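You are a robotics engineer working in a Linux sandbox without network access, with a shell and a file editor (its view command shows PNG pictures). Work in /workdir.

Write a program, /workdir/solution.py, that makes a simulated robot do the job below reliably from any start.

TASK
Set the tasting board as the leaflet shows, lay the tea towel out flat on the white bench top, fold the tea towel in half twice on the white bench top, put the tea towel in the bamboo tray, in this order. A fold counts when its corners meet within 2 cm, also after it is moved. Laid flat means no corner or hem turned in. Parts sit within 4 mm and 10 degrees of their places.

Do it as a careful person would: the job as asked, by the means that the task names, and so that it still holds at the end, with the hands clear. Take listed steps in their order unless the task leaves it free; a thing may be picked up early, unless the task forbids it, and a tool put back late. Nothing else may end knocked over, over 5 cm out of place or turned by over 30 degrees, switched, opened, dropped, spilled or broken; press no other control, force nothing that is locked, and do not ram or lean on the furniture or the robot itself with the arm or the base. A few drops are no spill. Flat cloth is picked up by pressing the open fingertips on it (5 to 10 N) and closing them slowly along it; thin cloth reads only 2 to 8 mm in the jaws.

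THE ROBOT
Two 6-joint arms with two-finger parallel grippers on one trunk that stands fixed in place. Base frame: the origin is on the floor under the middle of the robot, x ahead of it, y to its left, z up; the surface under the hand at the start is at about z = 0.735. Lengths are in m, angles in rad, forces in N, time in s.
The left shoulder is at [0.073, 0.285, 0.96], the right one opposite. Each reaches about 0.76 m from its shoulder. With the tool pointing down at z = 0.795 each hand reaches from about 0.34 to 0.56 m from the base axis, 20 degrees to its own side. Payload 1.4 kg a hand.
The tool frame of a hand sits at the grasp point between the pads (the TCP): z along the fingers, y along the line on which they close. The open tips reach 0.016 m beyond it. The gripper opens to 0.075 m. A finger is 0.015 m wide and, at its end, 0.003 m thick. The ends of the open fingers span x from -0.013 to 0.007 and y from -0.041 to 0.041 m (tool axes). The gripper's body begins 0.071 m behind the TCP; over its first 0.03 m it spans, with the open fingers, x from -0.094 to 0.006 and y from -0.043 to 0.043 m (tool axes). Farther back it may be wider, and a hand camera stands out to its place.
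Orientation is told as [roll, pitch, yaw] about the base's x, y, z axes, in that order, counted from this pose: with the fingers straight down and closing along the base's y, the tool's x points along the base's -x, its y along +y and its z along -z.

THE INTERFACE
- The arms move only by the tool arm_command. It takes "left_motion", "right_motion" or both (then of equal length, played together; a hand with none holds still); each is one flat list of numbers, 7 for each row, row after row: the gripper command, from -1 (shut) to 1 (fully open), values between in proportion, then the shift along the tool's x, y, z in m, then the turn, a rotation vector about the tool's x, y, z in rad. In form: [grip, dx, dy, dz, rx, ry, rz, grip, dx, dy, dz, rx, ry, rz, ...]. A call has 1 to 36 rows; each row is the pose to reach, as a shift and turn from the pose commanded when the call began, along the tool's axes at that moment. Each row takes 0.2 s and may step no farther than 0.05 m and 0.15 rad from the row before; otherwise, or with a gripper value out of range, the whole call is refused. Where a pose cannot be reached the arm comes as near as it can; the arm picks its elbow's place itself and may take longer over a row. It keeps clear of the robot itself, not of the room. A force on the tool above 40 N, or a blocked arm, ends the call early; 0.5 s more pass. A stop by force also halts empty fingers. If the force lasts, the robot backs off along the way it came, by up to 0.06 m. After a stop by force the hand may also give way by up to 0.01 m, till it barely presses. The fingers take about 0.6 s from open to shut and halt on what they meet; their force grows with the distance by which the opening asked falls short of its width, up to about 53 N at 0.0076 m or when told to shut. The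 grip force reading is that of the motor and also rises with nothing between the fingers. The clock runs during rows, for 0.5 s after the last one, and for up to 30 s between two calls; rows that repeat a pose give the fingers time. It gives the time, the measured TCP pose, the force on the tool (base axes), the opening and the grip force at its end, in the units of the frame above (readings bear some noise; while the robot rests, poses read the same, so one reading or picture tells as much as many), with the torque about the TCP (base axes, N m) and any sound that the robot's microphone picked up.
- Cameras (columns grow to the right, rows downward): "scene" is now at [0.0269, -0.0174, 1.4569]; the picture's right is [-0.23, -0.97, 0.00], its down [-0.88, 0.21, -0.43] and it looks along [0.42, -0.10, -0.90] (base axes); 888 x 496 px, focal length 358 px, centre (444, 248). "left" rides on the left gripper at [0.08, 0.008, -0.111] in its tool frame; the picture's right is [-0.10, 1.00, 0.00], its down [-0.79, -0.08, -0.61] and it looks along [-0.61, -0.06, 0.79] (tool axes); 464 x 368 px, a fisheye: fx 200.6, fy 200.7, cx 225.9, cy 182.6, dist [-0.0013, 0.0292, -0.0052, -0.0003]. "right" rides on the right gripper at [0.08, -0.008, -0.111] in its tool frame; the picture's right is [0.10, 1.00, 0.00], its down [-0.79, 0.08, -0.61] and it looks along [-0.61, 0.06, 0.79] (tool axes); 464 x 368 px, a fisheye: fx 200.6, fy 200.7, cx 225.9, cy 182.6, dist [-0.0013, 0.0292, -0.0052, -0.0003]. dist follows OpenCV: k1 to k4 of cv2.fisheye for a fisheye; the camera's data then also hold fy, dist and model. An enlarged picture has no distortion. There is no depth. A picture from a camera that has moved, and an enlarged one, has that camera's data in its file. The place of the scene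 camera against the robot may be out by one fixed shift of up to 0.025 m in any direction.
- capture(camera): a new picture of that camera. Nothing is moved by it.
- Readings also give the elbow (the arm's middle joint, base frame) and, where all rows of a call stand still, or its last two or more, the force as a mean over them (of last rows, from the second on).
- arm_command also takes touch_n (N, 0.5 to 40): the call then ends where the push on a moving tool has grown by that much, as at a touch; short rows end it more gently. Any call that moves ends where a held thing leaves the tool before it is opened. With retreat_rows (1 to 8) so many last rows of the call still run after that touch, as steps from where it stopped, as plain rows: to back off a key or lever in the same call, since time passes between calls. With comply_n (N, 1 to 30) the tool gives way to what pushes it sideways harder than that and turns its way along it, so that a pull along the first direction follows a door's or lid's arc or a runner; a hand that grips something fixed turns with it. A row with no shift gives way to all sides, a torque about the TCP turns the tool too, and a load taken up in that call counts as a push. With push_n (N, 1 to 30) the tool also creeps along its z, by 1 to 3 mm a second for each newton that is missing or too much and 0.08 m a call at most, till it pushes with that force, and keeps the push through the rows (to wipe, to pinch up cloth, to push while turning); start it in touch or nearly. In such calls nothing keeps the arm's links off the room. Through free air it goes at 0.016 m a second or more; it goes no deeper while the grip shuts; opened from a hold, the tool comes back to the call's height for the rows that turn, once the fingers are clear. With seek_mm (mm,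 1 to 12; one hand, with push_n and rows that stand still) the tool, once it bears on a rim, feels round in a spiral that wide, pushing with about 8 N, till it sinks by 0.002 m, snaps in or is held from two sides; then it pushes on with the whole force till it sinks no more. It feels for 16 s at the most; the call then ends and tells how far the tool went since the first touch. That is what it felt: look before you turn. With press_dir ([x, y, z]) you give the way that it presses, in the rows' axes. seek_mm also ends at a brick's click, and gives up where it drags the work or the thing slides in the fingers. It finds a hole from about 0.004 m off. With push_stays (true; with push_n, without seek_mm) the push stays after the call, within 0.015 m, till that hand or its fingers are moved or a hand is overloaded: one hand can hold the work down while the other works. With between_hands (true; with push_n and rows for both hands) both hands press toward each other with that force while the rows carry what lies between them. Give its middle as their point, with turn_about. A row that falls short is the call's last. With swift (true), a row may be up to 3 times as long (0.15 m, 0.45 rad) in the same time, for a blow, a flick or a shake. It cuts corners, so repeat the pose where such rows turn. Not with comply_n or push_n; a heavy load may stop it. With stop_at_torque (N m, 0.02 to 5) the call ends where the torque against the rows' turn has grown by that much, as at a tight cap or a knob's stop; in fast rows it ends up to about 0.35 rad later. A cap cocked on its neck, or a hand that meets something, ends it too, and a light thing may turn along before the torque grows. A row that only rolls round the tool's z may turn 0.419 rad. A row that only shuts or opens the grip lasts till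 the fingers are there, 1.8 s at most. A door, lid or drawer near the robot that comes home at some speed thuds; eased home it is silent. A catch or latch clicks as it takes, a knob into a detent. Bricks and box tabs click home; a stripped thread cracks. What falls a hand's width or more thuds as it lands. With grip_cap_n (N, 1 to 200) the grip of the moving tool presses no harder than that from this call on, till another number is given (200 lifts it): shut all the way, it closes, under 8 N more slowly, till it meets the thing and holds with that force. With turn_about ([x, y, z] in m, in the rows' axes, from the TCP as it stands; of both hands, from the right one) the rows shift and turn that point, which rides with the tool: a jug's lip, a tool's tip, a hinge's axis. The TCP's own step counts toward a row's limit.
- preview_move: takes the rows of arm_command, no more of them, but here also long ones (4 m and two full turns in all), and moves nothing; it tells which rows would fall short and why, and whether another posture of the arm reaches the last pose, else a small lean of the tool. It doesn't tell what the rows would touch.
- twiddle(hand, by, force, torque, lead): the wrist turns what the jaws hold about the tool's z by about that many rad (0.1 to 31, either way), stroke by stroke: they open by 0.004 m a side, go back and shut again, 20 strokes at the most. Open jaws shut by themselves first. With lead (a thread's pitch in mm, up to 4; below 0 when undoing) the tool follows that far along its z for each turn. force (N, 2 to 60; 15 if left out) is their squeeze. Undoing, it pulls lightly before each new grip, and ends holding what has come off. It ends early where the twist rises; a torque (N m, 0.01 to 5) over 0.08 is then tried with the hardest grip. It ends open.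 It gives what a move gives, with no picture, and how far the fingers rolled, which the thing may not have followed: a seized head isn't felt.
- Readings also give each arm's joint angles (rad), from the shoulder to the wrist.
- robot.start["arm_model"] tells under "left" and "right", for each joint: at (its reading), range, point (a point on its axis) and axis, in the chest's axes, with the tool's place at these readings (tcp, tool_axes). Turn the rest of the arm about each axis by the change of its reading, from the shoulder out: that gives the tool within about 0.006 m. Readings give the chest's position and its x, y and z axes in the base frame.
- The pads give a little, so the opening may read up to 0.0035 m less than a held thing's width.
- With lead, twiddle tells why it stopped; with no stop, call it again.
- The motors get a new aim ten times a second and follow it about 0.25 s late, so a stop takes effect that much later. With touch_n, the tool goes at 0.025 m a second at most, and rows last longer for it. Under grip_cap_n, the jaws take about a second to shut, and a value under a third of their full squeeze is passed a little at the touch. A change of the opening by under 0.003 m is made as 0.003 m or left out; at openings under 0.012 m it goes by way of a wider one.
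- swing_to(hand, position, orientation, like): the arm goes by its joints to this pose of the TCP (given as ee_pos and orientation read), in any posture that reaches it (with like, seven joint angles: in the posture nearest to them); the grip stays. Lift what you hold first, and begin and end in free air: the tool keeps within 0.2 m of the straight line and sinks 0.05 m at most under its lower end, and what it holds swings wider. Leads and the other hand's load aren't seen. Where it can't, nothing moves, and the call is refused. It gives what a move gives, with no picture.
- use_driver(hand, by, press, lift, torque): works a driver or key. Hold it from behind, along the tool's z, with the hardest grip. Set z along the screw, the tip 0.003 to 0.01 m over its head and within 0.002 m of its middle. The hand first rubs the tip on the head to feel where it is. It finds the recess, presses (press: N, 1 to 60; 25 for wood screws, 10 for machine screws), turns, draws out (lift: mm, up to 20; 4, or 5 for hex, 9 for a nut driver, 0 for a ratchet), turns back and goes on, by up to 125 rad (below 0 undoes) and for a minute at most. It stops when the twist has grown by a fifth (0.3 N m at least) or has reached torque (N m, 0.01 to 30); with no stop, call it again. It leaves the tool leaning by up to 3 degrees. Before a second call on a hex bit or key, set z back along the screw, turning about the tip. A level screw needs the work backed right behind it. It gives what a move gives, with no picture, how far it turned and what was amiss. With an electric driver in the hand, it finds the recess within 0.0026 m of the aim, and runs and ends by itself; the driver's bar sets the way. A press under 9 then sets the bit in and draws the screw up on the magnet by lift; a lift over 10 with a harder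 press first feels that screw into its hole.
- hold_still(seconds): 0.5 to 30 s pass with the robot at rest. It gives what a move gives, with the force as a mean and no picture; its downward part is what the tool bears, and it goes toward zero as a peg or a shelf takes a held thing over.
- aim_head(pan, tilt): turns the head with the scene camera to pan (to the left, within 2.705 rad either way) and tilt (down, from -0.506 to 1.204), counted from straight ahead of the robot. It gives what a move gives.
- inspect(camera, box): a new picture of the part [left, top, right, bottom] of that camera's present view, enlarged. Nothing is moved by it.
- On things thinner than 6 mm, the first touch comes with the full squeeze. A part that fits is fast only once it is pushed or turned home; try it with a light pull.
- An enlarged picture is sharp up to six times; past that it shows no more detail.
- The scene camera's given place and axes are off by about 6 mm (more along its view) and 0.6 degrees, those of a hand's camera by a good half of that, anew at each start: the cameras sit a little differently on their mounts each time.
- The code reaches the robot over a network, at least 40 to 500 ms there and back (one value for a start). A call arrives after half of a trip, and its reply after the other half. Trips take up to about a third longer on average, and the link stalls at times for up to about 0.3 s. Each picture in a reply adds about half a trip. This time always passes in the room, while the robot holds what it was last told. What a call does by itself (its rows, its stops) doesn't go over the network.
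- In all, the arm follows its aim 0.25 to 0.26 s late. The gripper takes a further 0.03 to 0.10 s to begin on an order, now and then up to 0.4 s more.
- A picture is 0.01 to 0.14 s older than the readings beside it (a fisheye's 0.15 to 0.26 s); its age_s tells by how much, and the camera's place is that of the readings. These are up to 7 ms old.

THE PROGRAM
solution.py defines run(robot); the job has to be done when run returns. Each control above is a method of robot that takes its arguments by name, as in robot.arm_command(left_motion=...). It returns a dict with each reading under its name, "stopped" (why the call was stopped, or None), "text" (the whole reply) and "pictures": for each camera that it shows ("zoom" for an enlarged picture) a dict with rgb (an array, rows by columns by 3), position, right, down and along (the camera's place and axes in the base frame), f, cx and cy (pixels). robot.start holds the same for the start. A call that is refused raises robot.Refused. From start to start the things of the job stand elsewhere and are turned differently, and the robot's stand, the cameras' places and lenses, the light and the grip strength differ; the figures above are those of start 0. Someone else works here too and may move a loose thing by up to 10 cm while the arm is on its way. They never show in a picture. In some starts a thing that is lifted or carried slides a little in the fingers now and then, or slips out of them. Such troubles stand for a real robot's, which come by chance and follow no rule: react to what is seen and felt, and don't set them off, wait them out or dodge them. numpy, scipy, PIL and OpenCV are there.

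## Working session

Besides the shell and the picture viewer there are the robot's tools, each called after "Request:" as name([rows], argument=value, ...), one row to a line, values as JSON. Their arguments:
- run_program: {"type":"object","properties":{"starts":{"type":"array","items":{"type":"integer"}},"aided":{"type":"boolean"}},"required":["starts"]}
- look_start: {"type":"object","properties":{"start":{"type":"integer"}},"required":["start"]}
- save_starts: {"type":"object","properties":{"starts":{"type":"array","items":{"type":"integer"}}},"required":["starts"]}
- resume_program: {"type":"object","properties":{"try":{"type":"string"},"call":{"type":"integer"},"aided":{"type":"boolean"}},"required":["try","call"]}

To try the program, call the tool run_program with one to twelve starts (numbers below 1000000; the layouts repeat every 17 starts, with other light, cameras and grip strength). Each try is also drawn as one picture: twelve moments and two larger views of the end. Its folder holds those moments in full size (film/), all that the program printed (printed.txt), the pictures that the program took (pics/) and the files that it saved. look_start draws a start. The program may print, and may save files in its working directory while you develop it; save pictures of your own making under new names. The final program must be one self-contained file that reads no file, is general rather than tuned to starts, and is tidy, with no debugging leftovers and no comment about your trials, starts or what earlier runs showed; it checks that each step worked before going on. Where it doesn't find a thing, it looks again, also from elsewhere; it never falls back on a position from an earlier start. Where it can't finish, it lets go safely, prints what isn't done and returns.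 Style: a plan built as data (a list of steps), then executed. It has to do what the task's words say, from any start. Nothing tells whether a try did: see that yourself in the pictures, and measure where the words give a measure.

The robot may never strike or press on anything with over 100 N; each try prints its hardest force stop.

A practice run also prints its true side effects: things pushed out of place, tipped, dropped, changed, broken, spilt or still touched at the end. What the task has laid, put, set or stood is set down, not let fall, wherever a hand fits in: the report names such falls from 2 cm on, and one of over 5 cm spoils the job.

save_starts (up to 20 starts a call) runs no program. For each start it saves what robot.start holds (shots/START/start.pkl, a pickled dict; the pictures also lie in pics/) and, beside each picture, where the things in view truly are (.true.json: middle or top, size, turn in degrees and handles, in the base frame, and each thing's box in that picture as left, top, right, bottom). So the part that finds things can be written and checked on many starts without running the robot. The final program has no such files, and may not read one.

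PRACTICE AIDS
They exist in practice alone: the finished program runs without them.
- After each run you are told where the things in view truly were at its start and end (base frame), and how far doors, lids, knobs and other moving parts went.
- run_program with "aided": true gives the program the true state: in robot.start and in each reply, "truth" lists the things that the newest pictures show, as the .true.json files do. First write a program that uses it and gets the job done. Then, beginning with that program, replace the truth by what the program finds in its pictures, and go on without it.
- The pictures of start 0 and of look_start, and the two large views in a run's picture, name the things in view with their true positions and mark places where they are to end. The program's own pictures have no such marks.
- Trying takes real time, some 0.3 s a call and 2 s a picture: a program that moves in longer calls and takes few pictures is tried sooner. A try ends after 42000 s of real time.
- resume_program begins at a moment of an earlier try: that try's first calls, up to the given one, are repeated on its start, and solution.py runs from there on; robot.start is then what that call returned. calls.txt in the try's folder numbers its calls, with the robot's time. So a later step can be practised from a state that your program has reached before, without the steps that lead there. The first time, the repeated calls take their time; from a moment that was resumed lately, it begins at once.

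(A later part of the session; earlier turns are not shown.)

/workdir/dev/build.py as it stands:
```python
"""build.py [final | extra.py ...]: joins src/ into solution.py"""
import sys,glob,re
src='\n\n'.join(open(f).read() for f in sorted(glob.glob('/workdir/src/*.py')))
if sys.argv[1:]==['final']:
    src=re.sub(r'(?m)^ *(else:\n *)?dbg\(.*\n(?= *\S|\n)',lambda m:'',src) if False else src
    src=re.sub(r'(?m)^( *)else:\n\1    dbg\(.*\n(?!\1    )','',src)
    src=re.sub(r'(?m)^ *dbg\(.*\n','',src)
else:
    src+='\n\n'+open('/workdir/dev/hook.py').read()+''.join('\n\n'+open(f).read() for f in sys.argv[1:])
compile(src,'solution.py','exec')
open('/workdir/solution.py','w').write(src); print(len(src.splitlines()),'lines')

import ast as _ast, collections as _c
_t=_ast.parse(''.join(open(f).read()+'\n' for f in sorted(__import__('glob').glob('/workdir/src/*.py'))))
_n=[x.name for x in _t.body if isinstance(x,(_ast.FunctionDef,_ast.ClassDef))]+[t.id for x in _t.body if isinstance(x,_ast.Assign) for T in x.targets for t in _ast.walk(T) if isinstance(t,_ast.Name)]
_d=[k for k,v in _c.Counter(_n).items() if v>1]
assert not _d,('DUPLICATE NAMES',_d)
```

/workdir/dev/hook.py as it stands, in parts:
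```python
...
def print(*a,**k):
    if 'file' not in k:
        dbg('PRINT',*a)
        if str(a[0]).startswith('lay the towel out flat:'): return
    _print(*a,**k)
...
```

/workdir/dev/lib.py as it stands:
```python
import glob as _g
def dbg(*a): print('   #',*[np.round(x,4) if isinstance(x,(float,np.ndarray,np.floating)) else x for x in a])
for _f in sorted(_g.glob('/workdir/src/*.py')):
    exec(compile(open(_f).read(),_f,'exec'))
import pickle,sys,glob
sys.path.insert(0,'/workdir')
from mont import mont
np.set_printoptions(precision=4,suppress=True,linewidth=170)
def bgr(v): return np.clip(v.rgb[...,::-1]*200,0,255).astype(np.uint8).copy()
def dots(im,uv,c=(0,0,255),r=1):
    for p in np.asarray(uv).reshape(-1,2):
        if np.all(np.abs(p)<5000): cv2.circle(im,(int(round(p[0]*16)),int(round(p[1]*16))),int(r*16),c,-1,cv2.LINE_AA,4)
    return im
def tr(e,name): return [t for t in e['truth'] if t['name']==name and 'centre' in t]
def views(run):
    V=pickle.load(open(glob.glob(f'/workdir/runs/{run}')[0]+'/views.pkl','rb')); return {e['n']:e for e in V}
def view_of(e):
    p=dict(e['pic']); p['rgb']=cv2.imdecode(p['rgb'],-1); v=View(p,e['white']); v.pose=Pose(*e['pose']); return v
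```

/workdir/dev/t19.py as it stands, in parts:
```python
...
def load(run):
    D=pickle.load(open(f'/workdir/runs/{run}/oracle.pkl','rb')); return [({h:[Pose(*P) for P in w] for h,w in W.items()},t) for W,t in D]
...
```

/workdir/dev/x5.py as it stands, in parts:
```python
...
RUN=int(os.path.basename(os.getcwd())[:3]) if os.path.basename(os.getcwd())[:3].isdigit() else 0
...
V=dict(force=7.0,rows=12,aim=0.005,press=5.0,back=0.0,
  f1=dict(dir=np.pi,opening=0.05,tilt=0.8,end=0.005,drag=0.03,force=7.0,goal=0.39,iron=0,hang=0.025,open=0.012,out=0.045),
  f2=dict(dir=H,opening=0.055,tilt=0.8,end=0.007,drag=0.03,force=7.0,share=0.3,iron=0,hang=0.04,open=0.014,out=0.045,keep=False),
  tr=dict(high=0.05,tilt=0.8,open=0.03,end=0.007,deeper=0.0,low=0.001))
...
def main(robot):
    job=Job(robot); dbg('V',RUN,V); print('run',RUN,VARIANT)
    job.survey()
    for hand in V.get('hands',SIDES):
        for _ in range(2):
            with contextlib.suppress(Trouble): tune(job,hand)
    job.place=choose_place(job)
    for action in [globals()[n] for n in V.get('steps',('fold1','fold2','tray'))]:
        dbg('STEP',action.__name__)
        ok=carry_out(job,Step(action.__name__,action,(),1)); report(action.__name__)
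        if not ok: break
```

```bash
cd /workdir; cat src/f_world.py src/d_space.py
```

```text
# ---------------------------------------------------------------- what is where

BRISK = {"pace": 0.044, "turn": 0.135}
OPEN_HAND = hand_balls(0.05)


def parked(hand):
    return Pose(np.array([0.06, 0.56 * SIDES[hand], 0.97]), tool_axes(1.5 * SIDES[hand]))


def part_blocks(part):
    pose, kind = upright(part.pose.p, part.pose.yaw), part.kind
    base = pose.p[2]
    if kind is LID:
        return [Block(pose, np.zeros(2), kind.radius, base + 0.013), Block(pose, np.zeros(2), 0.007, base + kind.height)]
    blocks = [Block(pose, np.zeros(2), kind.radius, base + kind.height)]
    if kind is POT:
        blocks.append(Block(pose, np.array([0.048, 0.0]), 0.005, base + 0.045))
    return blocks


class Job:
    """The robot and what is known of the bench."""

    def __init__(self, robot):
        self.rig = Rig(robot)
        self.bench = self.board = self.leaflet = self.tray = None
        self.placed = {}  # by seat name: the part's pose in the board's axes
        self.loose, self.cloth_blocks = [], []
        self.held = {}  # by hand: the part in it, posed in the tool's axes
        self.tuned = set()  # the hands whose cameras have been set against their fingers
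        self.sighted = set()  # the hands that have been set right by the board or the tray
        self.failed = []  # ways of taking hold that came to nothing
        self.place = None  # where the towel is laid out; x points away from the robot
        self.folds = []  # for each fold, the way from its crease to the loose edges
        self.chance = np.random.default_rng(0)

    def blocks(self, without=None, tray_open=False):
        blocks = [*ROBOT_BLOCKS, Block(self.board, BOARD_HALF, 0.0, BOARD_Z)]
        if self.leaflet:
            blocks.append(self.leaflet)
        if self.tray and tray_open:
            wall = upright([TRAY_HALF[0] - 0.004, 0, 0])
            blocks += [Block(self.tray @ upright([0, 0, 0], side * np.pi / 2) @ wall, np.array([0.004, TRAY_HALF[1]]), 0.0,
                             TRAY_RIM_Z) for side in range(4)]
        elif self.tray:
            blocks.append(Block(self.tray, TRAY_HALF, 0.0, TRAY_RIM_Z))
        return blocks + [block for part in self.on_board() + self.loose if part is not without
                         for block in part_blocks(part)]

    def on_board(self):
        return [Part(seat.kind, self.board @ self.placed[seat.name]) for seat in SEATS if seat.name in self.placed]

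    def in_open(self, point, margin):
        """Whether a point is on the bench, and neither on nor behind the leaflet."""
        behind = self.leaflet and beyond_edge(self.leaflet.pose @ upright([0.3, 0, 0]),
                                              self.leaflet.half + [0.31, 0.1], point) < 0
        return beyond_edge(self.bench, BENCH_HALF, point) < -margin and not behind

    def over(self, hand, pose, z, least=0.05):
        """A pose at a height over another, drawn in till it is in reach and clear of the leaflet."""
        pose = drawn_in(self.rig, hand, pose.at_height(z), least)
        for _ in range(24 if self.leaflet else 0):
            if Room([self.leaflet]).gap(pose, OPEN_HAND) > 0.02:
                break
            pose = pose.shifted(-0.005 * at(heading(facing_out(hand, pose.p)), 0))
        return pose

    def round_to(self, hand, a, b):
        """The way of an empty hand between two poses well over the bench."""
        return [self.over(hand, pose, pose.p[2], 0.0) for pose in way_round(self.rig, hand, a, b)]

    def rising(self, hand):
        """The way that lifts an empty hand well over the things on the bench."""
        pose = self.rig.pose(hand)
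        return [self.over(hand, pose, z) for z in (0.83, 0.9) if z > pose.p[2] + 0.015] or [pose]

    def park(self):
        """Takes both arms out of the scene camera's view."""
        rig = self.rig
        hands = [hand for hand in SIDES if norm(rig.pose(hand).p - parked(hand).p) > 0.05]
        for hand in [hand for hand in hands if not rig.elbow_up(hand)]:
            rig.swing(hand, parked(hand))
            hands.remove(hand)
        ways = {hand: self.rising(hand) for hand in hands}
        if ways:
            rig.move({hand: way + self.round_to(hand, way[-1], parked(hand)) for hand, way in ways.items()}, **BRISK)

    def way_to(self, hand, pose):
        """The way of an empty hand to well over a pose."""
        up = self.rising(hand)
        return up + self.round_to(hand, up[-1], self.over(hand, pose, max(pose.p[2], 0.9), 0.3))

    def parted(self, poses):
        """Poses of the hands, moved aside toward their shoulders as far as it takes for them to rise and turn freely."""
        balls, room = hand_balls(0.04), Room(self.blocks())
        for _ in range(15 if len(poses) > 1 else 0):
            if arms_gap(poses, balls) > 0.06:
                break
            steps = {hand: pose.shifted(0.01 * at(unit((shoulder(hand) - pose.p)[:2] + [0.25, 0]), 0))
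                     for hand, pose in poses.items()}
            poses = {hand: step if room.gap(step, balls) > 0.015 and self.rig.slack(hand, step) > 0.02 else poses[hand]
                     for hand, step in steps.items()}
        return poses

    def come_to(self, goals, opening):
        """Brings empty hands down to poses from above."""
        rig, aside = self.rig, self.parted(goals)
        rig.move({hand: self.way_to(hand, pose) for hand, pose in aside.items()}, opening, **BRISK)
        rig.move({hand: [self.over(hand, pose, max(pose.p[2], 0.84), 0.02), pose] + [goals[hand]] * (aside is not goals)
                  for hand, pose in aside.items()})

    def survey(self):
        """Looks the bench over with the arms out of the way; gives the picture."""
        rig = self.rig
        self.park()
        view = rig.look("scene")
        if self.tray is None:
            tray, score = find_tray(view, WORK_MIDDLE, 0.75, [])
            self.tray = levelled(tray, BENCH_Z) if score > 0.75 else None
        board, close = board_in_scene(rig, view, self.tray)
        if self.board is None:
            rig.shift_camera("scene", [view, close], UP * (BOARD_Z - board.p[2]))
            board = board.at_height(BOARD_Z)
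            self.bench = find_bench(view, robot_mask(rig, view))
            self.placed = {seat.name: seat.place for seat in seats_filled(close, board)}
        else:
            board = Pose(close.on_level(close.project(board.p), BOARD_Z), board.R)
        self.board = levelled(board, BOARD_Z)
        self.leaflet = find_leaflet(view, self.bench, self.board) or self.leaflet
        others = [block for block in (Block(self.board, BOARD_HALF, 0.0, BOARD_Z), self.leaflet) if block]
        tray, score = find_tray(view, WORK_MIDDLE, 0.75, others)
        if score > 0.55:
            self.tray = levelled(tray, BENCH_Z)
        self.cloth_blocks = self.heap_blocks(view)
        self.loose = self.loose_parts(view) if len(self.placed) < len(SEATS) else []
        dbg("survey", self.board.p, np.degrees(self.board.yaw), list(self.placed), *[(p.kind.name, p.pose.p.round(3).tolist()) for p in self.loose])
        return view

    def heap_blocks(self, view):
        """Posts that stand for the crumpled towel."""
        chart = Chart(WORK_MIDDLE, 0.6, 0.005, BENCH_Z + 0.01)
        cloth = (chart.draw(view, is_cloth(view)) > 0.5) & (beyond_edge(self.bench, BENCH_HALF, chart.points) < -0.02)
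        depth = ndimage.distance_transform_edt(opened(cloth, 1))[::4, ::4] * chart.cell
        return [Block(upright(point), np.zeros(2), 0.011, BENCH_Z + min(0.02 + inset, 0.055))
                for point, inset in zip(chart.points[::4, ::4][depth > 0], depth[depth > 0])]

    def loose_parts(self, view):
        parts = []
        for kind in (POT, LID, CUP):
            for spot in spots_of(kind, view, WORK_MIDDLE, 0.75):
                taken = any(norm(spot - part.pose.p[:2]) < 0.033 for part in self.on_board() + parts)
                if taken or not self.in_open(spot, 0.005):
                    continue
                base = BOARD_Z - 0.002 if beyond_edge(self.board, BOARD_HALF, spot) < 0 else BENCH_Z
                middle = view.on_level(view.project(at(spot, BENCH_Z + 0.7 * kind.height)), base + 0.7 * kind.height)
                close = self.rig.zoom("scene", view, middle + 0.065 * np.concatenate([np.eye(3), -np.eye(3)]))
                fit = fit_part(kind.edges, close, upright(at(middle, base)), [0.005, 0.005, 0.0005], 0.01)
                if fit.share > 0.5:
                    pose = spout_turn(close, fit.pose, np.arange(-3.1, 3.2, 0.1)) if kind is POT else fit.pose
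                    parts.append(Part(kind, levelled(pose, base)))
                else:
                    dbg("not a", kind.name, spot, fit.share)
        return parts

    def hand_view(self, hand):
        """A picture by a hand's camera, whose place is set against the fingertips at the first chance."""
        rig = self.rig
        view = rig.look(hand)
        if hand not in self.tuned and hand not in self.held and rig.width(hand) > 0.03:
            tool = rig.pose(hand)
            fit = fit_pose([view], lambda eye, reach: finger_edges(rig.width(hand)), tool,
                           [0.004, 0.004, 0.004, 0, 0, 0], [0.006, 0.004, 0.002, 0.001])
            dbg("fingers", hand, tool.inverse()(fit.pose.p), fit.share)
            if fit.share > 0.7:
                rig.shift_camera(hand, [view], tool.p - fit.pose.p)
                self.tuned.add(hand)
        return view

    def finger_mask(self, hand, view):
        tool = self.rig.pose(hand)
        return view.covered([tool(cloud) for cloud in finger_clouds(self.rig.width(hand))], 2).astype(np.float32)

    def sight_board(self, hand, view, parts=()):
        """Sets a hand right by the board as its camera sees it; True if the board is not where it was."""
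        hidden = np.maximum(not_board(view), view.covered([part.pose(part.kind.body) for part in parts], 3))
        seen = sight_slab(view, self.board, BOARD_HALF, board_edges, hidden)
        moved = norm(seen.p - self.board.p) > 0.035 or abs(wrap(seen.yaw - self.board.yaw)) > 0.17
        if moved:
            self.board = levelled(seen, BOARD_Z)
        self.rig.register(hand, [view], seen, self.board)
        self.sighted.add(hand)
        return moved

    def sight_tray(self, hand, view):
        """Sets a hand right by the tray as its camera sees it."""
        rim = self.tray.at_height(TRAY_RIM_Z)
        seen = sight_slab(view, rim, TRAY_HALF, tray_edges, not_board(view))
        if norm(seen.p - rim.p) > 0.04:
            raise Trouble("the tray isn't where it was")
        self.rig.register(hand, [view], seen, rim)
        self.sighted.add(hand)


def sight_slab(view, guess, half, edges, hidden):
    """The pose of the board or the tray in a picture by a hand's camera."""
    def fitted(start, reaches):
        return fit_pose([view], edges, start, [0.012, 0.012, 0.008, 0.04, 0.04, 0.08],
                        [*reaches, 0.006, 0.003, 0.002, 0.001], [hidden])

    fit = fitted(guess, [])
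    if fit.share < 0.75:
        chart = Chart(guess.p, 0.27, 0.004, guess.p[2])
        rough, _ = find_slab(chart, wood_evidence(view, chart), half, guess.yaw + np.arange(-0.6, 0.61, 0.06))
        fit = max(fit, *(fitted(start, reaches) for start in (guess, rough) for reaches in ([0.012], [0.02, 0.012])),
                  key=lambda f: f.share)
    dbg("slab seen", (fit.pose.p - guess.p) * 1e3, np.degrees(rotvec(fit.pose.R @ guess.R.T)), fit.share)
    if fit.share < 0.5:
        raise Trouble("the hand's camera doesn't show the board or the tray clearly")
    return fit.pose
# ---------------------------------------------------------------- room for the hands

# An upright block from the bench to its top, with its corners rounded by a radius that adds to its size.
Block = namedtuple("Block", "pose half radius top")
ROBOT_BLOCKS = [Block(upright([-0.04, 0, 0]), np.array([0.2, 0.425]), 0.0, 0.85),
                *(Block(upright(shoulder(hand)), np.zeros(2), 0.08, 1.05) for hand in SIDES)]


def hand_balls(opening):
    """Balls (x, y, z, radius) in the tool's axes that stand for the fingers, the gripper and its camera."""
    balls = [(x, side * (opening / 2 + 0.002 + 0.06 * back), TIP - 0.003 - back, 0.003 + 0.06 * back)
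             for side in (-1, 1) for back in (0.0, 0.01, 0.02, 0.032, 0.044, 0.056)
             for x in np.linspace(0.003, -0.005 - back, 2 + int(back / 0.012))]
    balls += [(x, side * (opening / 2 + 0.004), -0.047, 0.009) for side in (-1, 1) for x in (-0.072, -0.087)]
    balls += [(x, y, -0.085, 0.016) for x in (-0.08, -0.044, -0.008) for y in (-0.03, 0.0, 0.03)]
    balls += [(-0.044, 0, -0.125, 0.04), (-0.044, 0, -0.175, 0.05), (0.08, 0, -0.111, 0.018), (0.035, 0, -0.135, 0.012)]
    return np.array(balls)


def robot_mask(rig, view):
    """The part of a picture that the robot's base, arms and hands take up."""
    cube = np.array(list(itertools.product((-1, 1), repeat=3)))
    clouds = [cube * [0.165, 0.43, 0.05] + [0, 0, 0.8]]
    for hand in SIDES:
        tool, joints, _ = arm_at(hand, joints_for(hand, rig.reading(hand)))
        links = [*joints[1:5], tool([-0.044, 0, -0.09])]
        clouds += [np.concatenate([a + 0.045 * cube, b + 0.045 * cube]) for a, b in zip(links, links[1:])]
        clouds += [tool(ball[:3] + ball[3] * cube) for ball in hand_balls(rig.width(hand))]
    return view.covered(clouds, 2)


class Room:
    """Blocks to keep clear of."""

    def __init__(self, blocks):
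        self.blocks = list(blocks)
        self.middles = np.array([block.pose.p[:2] for block in self.blocks]).reshape(-1, 1, 2)
        self.axes = np.array([block.pose.R[:2, :2] for block in self.blocks]).reshape(-1, 2, 2)
        self.halves = np.array([block.half for block in self.blocks]).reshape(-1, 1, 2)
        self.radii, self.tops = np.array([block[2:] for block in self.blocks]).reshape(-1, 2).T[..., None]

    def distance(self, points):
        outside = np.abs((points[:, :2] - self.middles) @ self.axes) - self.halves
        beside = norm(np.maximum(outside, 0)) + np.minimum(outside.max(-1), 0) - self.radii
        return np.maximum(beside, points[:, 2] - self.tops).min(0, initial=1.0)

    def gap(self, tool, balls):
        """The least distance of balls that ride on the tool."""
        return (self.distance(tool(balls[:, :3])) - balls[:, 3]).min()


def arms_gap(poses, balls):
    """How much room to spare the two hands, and the forearms behind them, leave each other in these poses."""
    gaps = []
    for cloud, margin in ((balls, 0.02), (HULL, 0.014)):
        left, right = (poses[hand](cloud[:, :3]) for hand in SIDES)
        gaps.append((norm(left[:, None] - right) - cloud[:, 3:] - cloud[:, 3]).min() - margin)
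    left, right = (np.linspace(*arm_at(hand, joints_for(hand, poses[hand]))[1][[2, 4]], 7) for hand in SIDES)
    return min(*gaps, norm(left[:, None] - right).min() - 0.13)


def facing_out(hand, point):
    """The heading from a shoulder to a point."""
    return bearing(np.asarray(point)[:2] - shoulder(hand)[:2])


def tool_yaw(pose):
    return wrap(bearing(pose.R[:, 1]) - np.pi / 2)


def drawn_in(rig, hand, pose, least=0.2):
    """The pose, brought toward the shoulder (or away from it) as far as it takes for the arm to reach it."""
    inward = -at(heading(facing_out(hand, pose.p)), 0)
    options = (pose.shifted(inward * by) for by in (*np.arange(0, 0.2, 0.005), *np.arange(-0.02, -0.2, -0.02)))
    return next((option for option in options if rig.slack(hand, option) > least), pose)


def way_round(rig, hand, a, b):
    """Poses from a to b round the shoulder, with the wrist turning the way that it can."""
    ends = []
    for pose in (a, b):
        out = facing_out(hand, pose.p)
        ends.append([out, norm((pose.p - shoulder(hand))[:2]), wrap(tool_yaw(pose) - out), pose.p[2]])
    ends = np.array(ends)
    tilts = [Pose(np.zeros(3), rot(-UP * tool_yaw(pose)) @ pose.R) for pose in (a, b)]
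    count = max(2, math.ceil(norm(b.p - a.p) / 0.028), math.ceil(norm(rotvec(a.R.T @ b.R)) / 0.1),
                math.ceil(abs(ends[1, 2] - ends[0, 2]) / 0.2))
    way = []
    for share in np.arange(1, count) / count:
        out, radius, turn, z = ends[0] + share * (ends[1] - ends[0])
        place = at(shoulder(hand)[:2] + radius * heading(out), z)
        way.append(drawn_in(rig, hand, Pose(place, rot(UP * (out + turn)) @ tilts[0].toward(tilts[1], share).R), 0.05))
    return way + [b]


def way_over(rig, hand, b, balls, room, spare=0.014):
    """The lowest way that rises from where the hand is, keeps clear of the room and ends straight over b."""
    a = rig.pose(hand)
    for z in np.arange(max(a.p[2], b.p[2]), max(a.p[2], b.p[2]) + 0.2, 0.005):
        up, over = (drawn_in(rig, hand, pose.at_height(z), 0.02) for pose in (a, b))
        way = way_round(rig, hand, up, over)
        ends = min(room.gap(up, balls), room.gap(over, balls), spare)
        if ends > 0.4 * spare and all(room.gap(pose, balls) >= ends - 0.001 for pose in way):
            break
    return [up, *way]
```

```bash
cd /workdir/dev; sed -i "s/Step(action.__name__,action,(),1)/Step(action.__name__,action,(),V.get('tries',1))/" x5.py
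cat > variants6.py <<'E'
VARIANTS={32:dict(steps=('flip','strokes'),tries=3)}
VARIANT=VARIANTS.get(RUN,{})
for _k,_x in VARIANT.items():
    if isinstance(_x,dict): V[_k].update(_x)
    else: V[_k]=_x
E
python3 build.py x5.py x6.py; cat hook.py; python3 - <<'E'
import json,glob
f=sorted(glob.glob('/workdir/shots/101/pics/*scene*.true.json'))[0]
d=json.load(open(f))
for t in (d if isinstance(d,list) else d.get('things',d)):
    if 'towel' in str(t.get('name','')): print(t)
E
cat raw.py; cat tops.py
```

```text
2523 lines
import time as _time, pickle as _pickle, traceback as _tb
np.set_printoptions(precision=3,suppress=True,linewidth=200)
_log=open('dbg.txt','w'); _S=dict(n=0,rig=None,t0=_time.time(),views=[])
def _towel():
    t=[x for x in _S.get('truth') or [] if x['name']=='tea towel' and 'own_corners' in x]; return t[0] if t else None
def dbg(*a):
    if a and isinstance(a[0],str) and a[0]=='TRUE':
        t=_towel(); r=_S['rig']
        if not t: return
        C=np.array(t['own_corners']); _S.setdefault('marks',[]).append(dict(n=_S['n'],tag=a[1],C=C,open=t.get('lies_open'),top=t['top_z'],tools={h:tuple(r.pose(h)) for h in SIDES},w={h:r.width(h) for h in SIDES}))
        a=a+(t.get('lies_open'),t['top_z'],(C*1000).round().astype(int).tolist(),*[(h[0],(tips_of(r.pose(h))*1000).round().astype(int).tolist(),round(r.width(h)*1000,1)) for h in SIDES if r.pose(h).p[0]>0.1])
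    r=_S['rig']; t=r.state.get('clock',0) if r else 0
    print(f"{_S['n']:4d} {t:6.1f}",*[np.round(x,4) if isinstance(x,(float,np.ndarray,np.floating)) else x for x in a],file=_log,flush=True)
_call=Rig.call
def _c(self,tool,**k):
    _S['rig']=self; r=_call(self,tool,**k); _S['n']+=1
    if tool=='arm_command':
        _S.setdefault('calls',[]).append(dict(n=_S['n'],k=k,aim={h:tuple(self.aim[h]) for h in SIDES},st={a:b for a,b in r.items() if a not in('pictures','truth')}))
        if r['stopped'] or 'out of reach' in r['text']: dbg('STOP',(r['stopped'] or '')[:80],*[(h[0],self.pose(h).p.round(3).tolist(),r[h+'_contact_force']) for h in SIDES],'gap %.3f'%arms_gap({h:self.reading(h) for h in SIDES},hand_balls(0.03)))
    if r.get('truth') is not None: _S['truth']=r['truth']
    return r
Rig.call=_c
_view=Rig.view
def _v(self,camera,picture,white=None):
    v=_view(self,camera,picture,white)
    _S['views'].append(dict(n=_S['n'],cam=camera,pic={k:(cv2.imencode('.png',x)[1] if k=='rgb' else x) for k,x in picture.items()},white=v.white,pose=tuple(v.pose),truth=_S.get('truth'),tools={h:tuple(self.pose(h)) for h in SIDES},state={k:x for k,x in self.state.items() if k not in('pictures','text','truth','arm_model')}))
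    return v
Rig.view=_v
_print=print
def print(*a,**k):
    if 'file' not in k:
        dbg('PRINT',*a)
        if str(a[0]).startswith('lay the towel out flat:'): return
    _print(*a,**k)
_run=run
def run(robot):
    try: globals().get('main',_run)(robot)
    except Exception:
        dbg(_tb.format_exc()); _print(_tb.format_exc()[-600:])
    finally:
        _pickle.dump(_S['views'],open('views.pkl','wb')); _pickle.dump(_S.get('marks',[]),open('marks.pkl','wb')); _pickle.dump(_S.get('calls',[]),open('calls.pkl','wb')); _print('real',int(_time.time()-_S['t0']),'clock',_S['rig'].state.get('clock'),'calls',_S['n'])
{'name': 'tea towel', 'centre': [0.437, 0.017, 0.75], 'corners': [[0.541, 0.063, 0.748], [0.366, 0.124, 0.742], [0.379, -0.035, 0.736], [0.52, -0.099, 0.748]], 'top_z': 0.783, 'own_corners': [[0.392, 0.132, 0.736], [0.387, 0.024, 0.736], [0.512, -0.058, 0.736], [0.51, 0.089, 0.736]], 'lies_open': 0.34, 'box': [397, 224, 490, 301]}
from lib import *
# raw.py cols width run:n,n   pictures cropped to the towel, true corners as small dots
ims=[]; W=int(sys.argv[2])
for a in sys.argv[3:]:
    run,ns=a.split(':'); V=views(run+'*')
    for n in ns.split(','):
        k=min(V,key=lambda k:abs(k-int(n))); e=V[k]; v=view_of(e); im=np.clip(v.rgb[...,::-1]*300,0,255).astype(np.uint8)
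        px=np.argwhere(blobs(opened(is_cloth(v),2),50)[0]); lo,hi=px.min(0),px.max(0); c=(lo+hi)/2; r=(hi-lo).max()/2+12; s=W/2/r
        M=np.array([[s,0,W/2-s*c[1]],[0,s,W/2-s*c[0]]]); im=cv2.warpAffine(im,M,(W,W),flags=cv2.INTER_CUBIC)
        t=[x for x in e['truth'] or [] if x['name']=='tea towel' and 'own_corners' in x]
        if t:
            for i,p in enumerate(v.project(t[0]['own_corners'])):
                p=M@[*p,1]
                if np.abs(p).max()<3000: cv2.circle(im,(int(p[0]),int(p[1])),2,(0,0,255),-1); cv2.putText(im,'ABCD'[i],(int(p[0])+4,int(p[1])-4),0,.45,(0,0,255),1)
        cv2.putText(im,f"{run} {k} {e['cam']}",(3,14),0,.55,(0,0,255),1); ims.append(im)
mont(ims,'../pics/a.png',int(sys.argv[1]),1)
from t16 import *
# tops.py cols size run[:n,n] ...   top-down pictures of all looks
ims=[]
for a in sys.argv[3:]:
    run,*ns=a.split(':'); V=views(run); last=None
    L=[int(n) for n in ns[0].split(',')] if ns else [int(l.split()[0]) for l in open(glob.glob(f'/workdir/runs/{run}')[0]+'/dbg.txt') if 'TRUE look' in l][1:]
    for k in L:
        t=towel_truth(V[k]); C=np.array(t['own_corners']) if t else None
        if t and last is not None and np.abs(C-last).max()<0.002: continue
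        last=C; v=view_of(V[k]); ims.append(draw(cloth_of(v),C,f'{run[-7:]} {k} {t and t.get("lies_open")}',int(sys.argv[2]),v)[0])
mont(ims,'../pics/a.png',int(sys.argv[1]),1)
```

Request:
resume_program(try="018_start192", call=643, aided=true)

```text
start 192: the program ran to its end; ended at 857 s after 128 calls; force stops 0; side effects: none; picture: runs/032_start192/film.png
truly, at the start (base frame, m): tasting board middle [0.454, -0.219, 0.743], turned -92.0 degrees; clay teapot middle [0.318, -0.077, 0.759], turned 92.0 degrees; teapot lid middle [0.326, -0.301, 0.748], turned -109.0 degrees; tasting cup middle [0.21, -0.14, 0.752], turned -38.0 degrees; tasting cup middle [0.381, -0.417, 0.752], turned 83.0 degrees; tasting cup middle [0.228, -0.303, 0.752], turned -11.0 degrees; tea towel middle [0.467, 0.081, 0.751], its own corners [[0.465, 0.196, 0.736], [0.42, 0.104, 0.736], [0.512, -0.022, 0.736], [0.537, 0.136, 0.736]], 30% lying open; white bench top top [0.52, 0.09, 0.735], turned -90.0 degrees; bamboo tray top [0.36, 0.425, 0.739], turned -90.0 degrees; bamboo tray middle [0.36, 0.425, 0.746], turned -90.0 degrees; dosing cup middle [0.37, -0.75, 0.754], turned -90.0 degrees; dosing cup middle [0.44, -0.76, 0.754], turned -90.0 degrees; dosing cup middle [0.365, -0.82, 0.754], turned -90.0 degrees
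truly, at the end (base frame, m): tasting board middle [0.454, -0.219, 0.743], turned -92.0 degrees; clay teapot middle [0.489, -0.222, 0.769], turned -91.0 degrees; teapot lid middle [0.491, -0.22, 0.799], turned -101.0 degrees; tasting cup middle [0.21, -0.14, 0.752], turned -38.0 degrees; tasting cup middle [0.415, -0.217, 0.762], turned 102.0 degrees; tasting cup middle [0.228, -0.303, 0.752], turned -11.0 degrees; tea towel middle [0.417, 0.095, 0.739], its own corners [[0.568, 0.216, 0.747], [0.519, -0.065, 0.747], [0.315, -0.029, 0.738], [0.351, 0.225, 0.737]], 78% lying open; white bench top top [0.52, 0.09, 0.735], turned -90.0 degrees; bamboo tray top [0.36, 0.425, 0.739], turned -90.0 degrees; bamboo tray middle [0.36, 0.425, 0.746], turned -90.0 degrees; dosing cup middle [0.37, -0.75, 0.754], turned -90.0 degrees
run 32 {'steps': ('flip', 'strokes'), 'tries': 3}
flip 0.78 0.76 [182 216 253 256 290 352]
strokes 0.78 0.76 [207 217 257 285 335 352]
real 304 clock 853.7 calls 128
```

```bash
cd /workdir/dev; grep -v "cloth seen\|not a\|survey\|hover" ../runs/032*/dbg.txt | cut -c1-220
```

```text
   0    0.0 V 32 {'force': 7.0, 'rows': 12, 'aim': 0.005, 'press': 5.0, 'back': 0.004, 'f1': {'dir': 3.141592653589793, 'opening': 0.05, 'tilt': 0.8, 'end': 0.005, 'drag': 0.03, 'force': 7.0, 'goal': 0.39, 'iron': 0, 'ha
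   0    0.0 PRINT run 32 {'steps': ('flip', 'strokes'), 'tries': 3}
  11  733.5 fingers left [ 0.001 -0.002  0.004] 0.8281
  11  733.5 slab seen [  7.596 -23.003  -5.466] [-1.052  0.332 -2.174] 0.8791
  15  740.4 fingers right [-0.001  0.003  0.005] 0.875
  15  740.4 slab seen [22.055 -0.281  2.024] [-1.032 -3.412  2.636] 0.8041
  15  740.4 STEP flip
  24  745.7 TRUE look 0.95 0.751 [[331, 202, 736], [321, -20, 736], [531, -79, 736], [570, 187, 736]]
  43  771.1 pressed right -6.6249 [11.143  7.389  0.057] [-0.7, -0.3, 10.9]
  49  777.1 pressed right -1.5374 [ 2.723  3.601 -0.158] [0.6, 2.4, 11.0]
  61  789.3 pressed left -2.7074 [ 3.429 -0.789  0.128] [-2.7, 1.0, 8.8]
  61  789.3 TRUE pressed 0.94 0.751 [[331, 202, 736], [321, -19, 736], [522, -89, 735], [571, 178, 735]] ('l', [551, 173, 736], 48.6) ('r', [513, -49, 736], 47.3)
  63  793.4 TRUE shut 0.86 0.755 [[336, 197, 736], [338, -23, 736], [507, -66, 735], [552, 161, 735]] ('l', [548, 165, 736], 2.4) ('r', [512, -40, 737], 2.1)
  64  794.5 TRUE lifted 0.86 0.769 [[336, 197, 736], [338, -23, 736], [501, -58, 736], [552, 163, 742]] ('l', [553, 170, 753], 2.4) ('r', [513, -39, 756], 2.1)
  67  799.7 TRUE hung 0.15 1.068 [[417, 227, 804], [430, -37, 834], [395, -25, 1026], [436, 209, 1036]] ('l', [436, 219, 1048], 2.4) ('r', [404, -6, 1053], 2.1)
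  69  799.7 pic scene 0
  72  808.1 TRUE laid 0.75 0.763 [[568, 216, 747], [494, -27, 758], [316, -22, 739], [341, 215, 741]] ('l', [342, 218, 746], 2.4) ('r', [314, 12, 750], 2.1)
  72  808.1 axes [0.15, -0.04, -0.99] [0.16, 0.02, -0.99]
  74  809.2 pic left 0
  76  810.4 pic right 0
  78  812.6 TRUE opened 0.78 0.76 [[567, 216, 747], [494, -26, 758], [313, -27, 738], [341, 225, 737]] ('l', [326, 225, 747], 19.9) ('r', [291, 18, 753], 20.3)
  88  821.1 TRUE look 0.78 0.76 [[567, 216, 747], [494, -26, 758], [313, -28, 738], [351, 225, 737]]
  88  821.1 PRINT flip 0.78 0.76 [182 216 253 256 290 352]
  88  821.1 STEP strokes
  96  821.1 TRUE look 0.78 0.76 [[567, 216, 747], [494, -26, 758], [313, -28, 738], [351, 225, 737]]
  96  821.1 ears 3 31 5 6
 107  841.2 pressed right -0.4008 [ 0.484 -1.366  0.19 ] [-1.0, -1.1, 6.5]
 107  841.2 TRUE pressed 0.78 0.76 [[567, 216, 747], [494, -27, 758], [313, -28, 738], [351, 225, 737]] ('r', [478, 8, 736], 7.7)
 108  844.0 TRUE stroked 0.77 0.76 [[568, 216, 747], [523, -66, 738], [315, -29, 738], [351, 225, 737]] ('r', [491, -11, 736], 74.5)
 110  845.0 pic right 0
 120  853.7 TRUE look 0.78 0.76 [[568, 216, 747], [519, -65, 747], [315, -29, 738], [351, 225, 737]]
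 120  853.7 ears 3 4 7 6
 128  853.7 TRUE look 0.78 0.76 [[568, 216, 747], [519, -65, 747], [315, -29, 738], [351, 225, 737]]
 128  853.7 PRINT strokes 0.78 0.76 [207 217 257 285 335 352]
```

```bash
cd /workdir/dev; python3 raw.py 3 520 032:24,69,88,107,110,120
```

```text
(no output)
```

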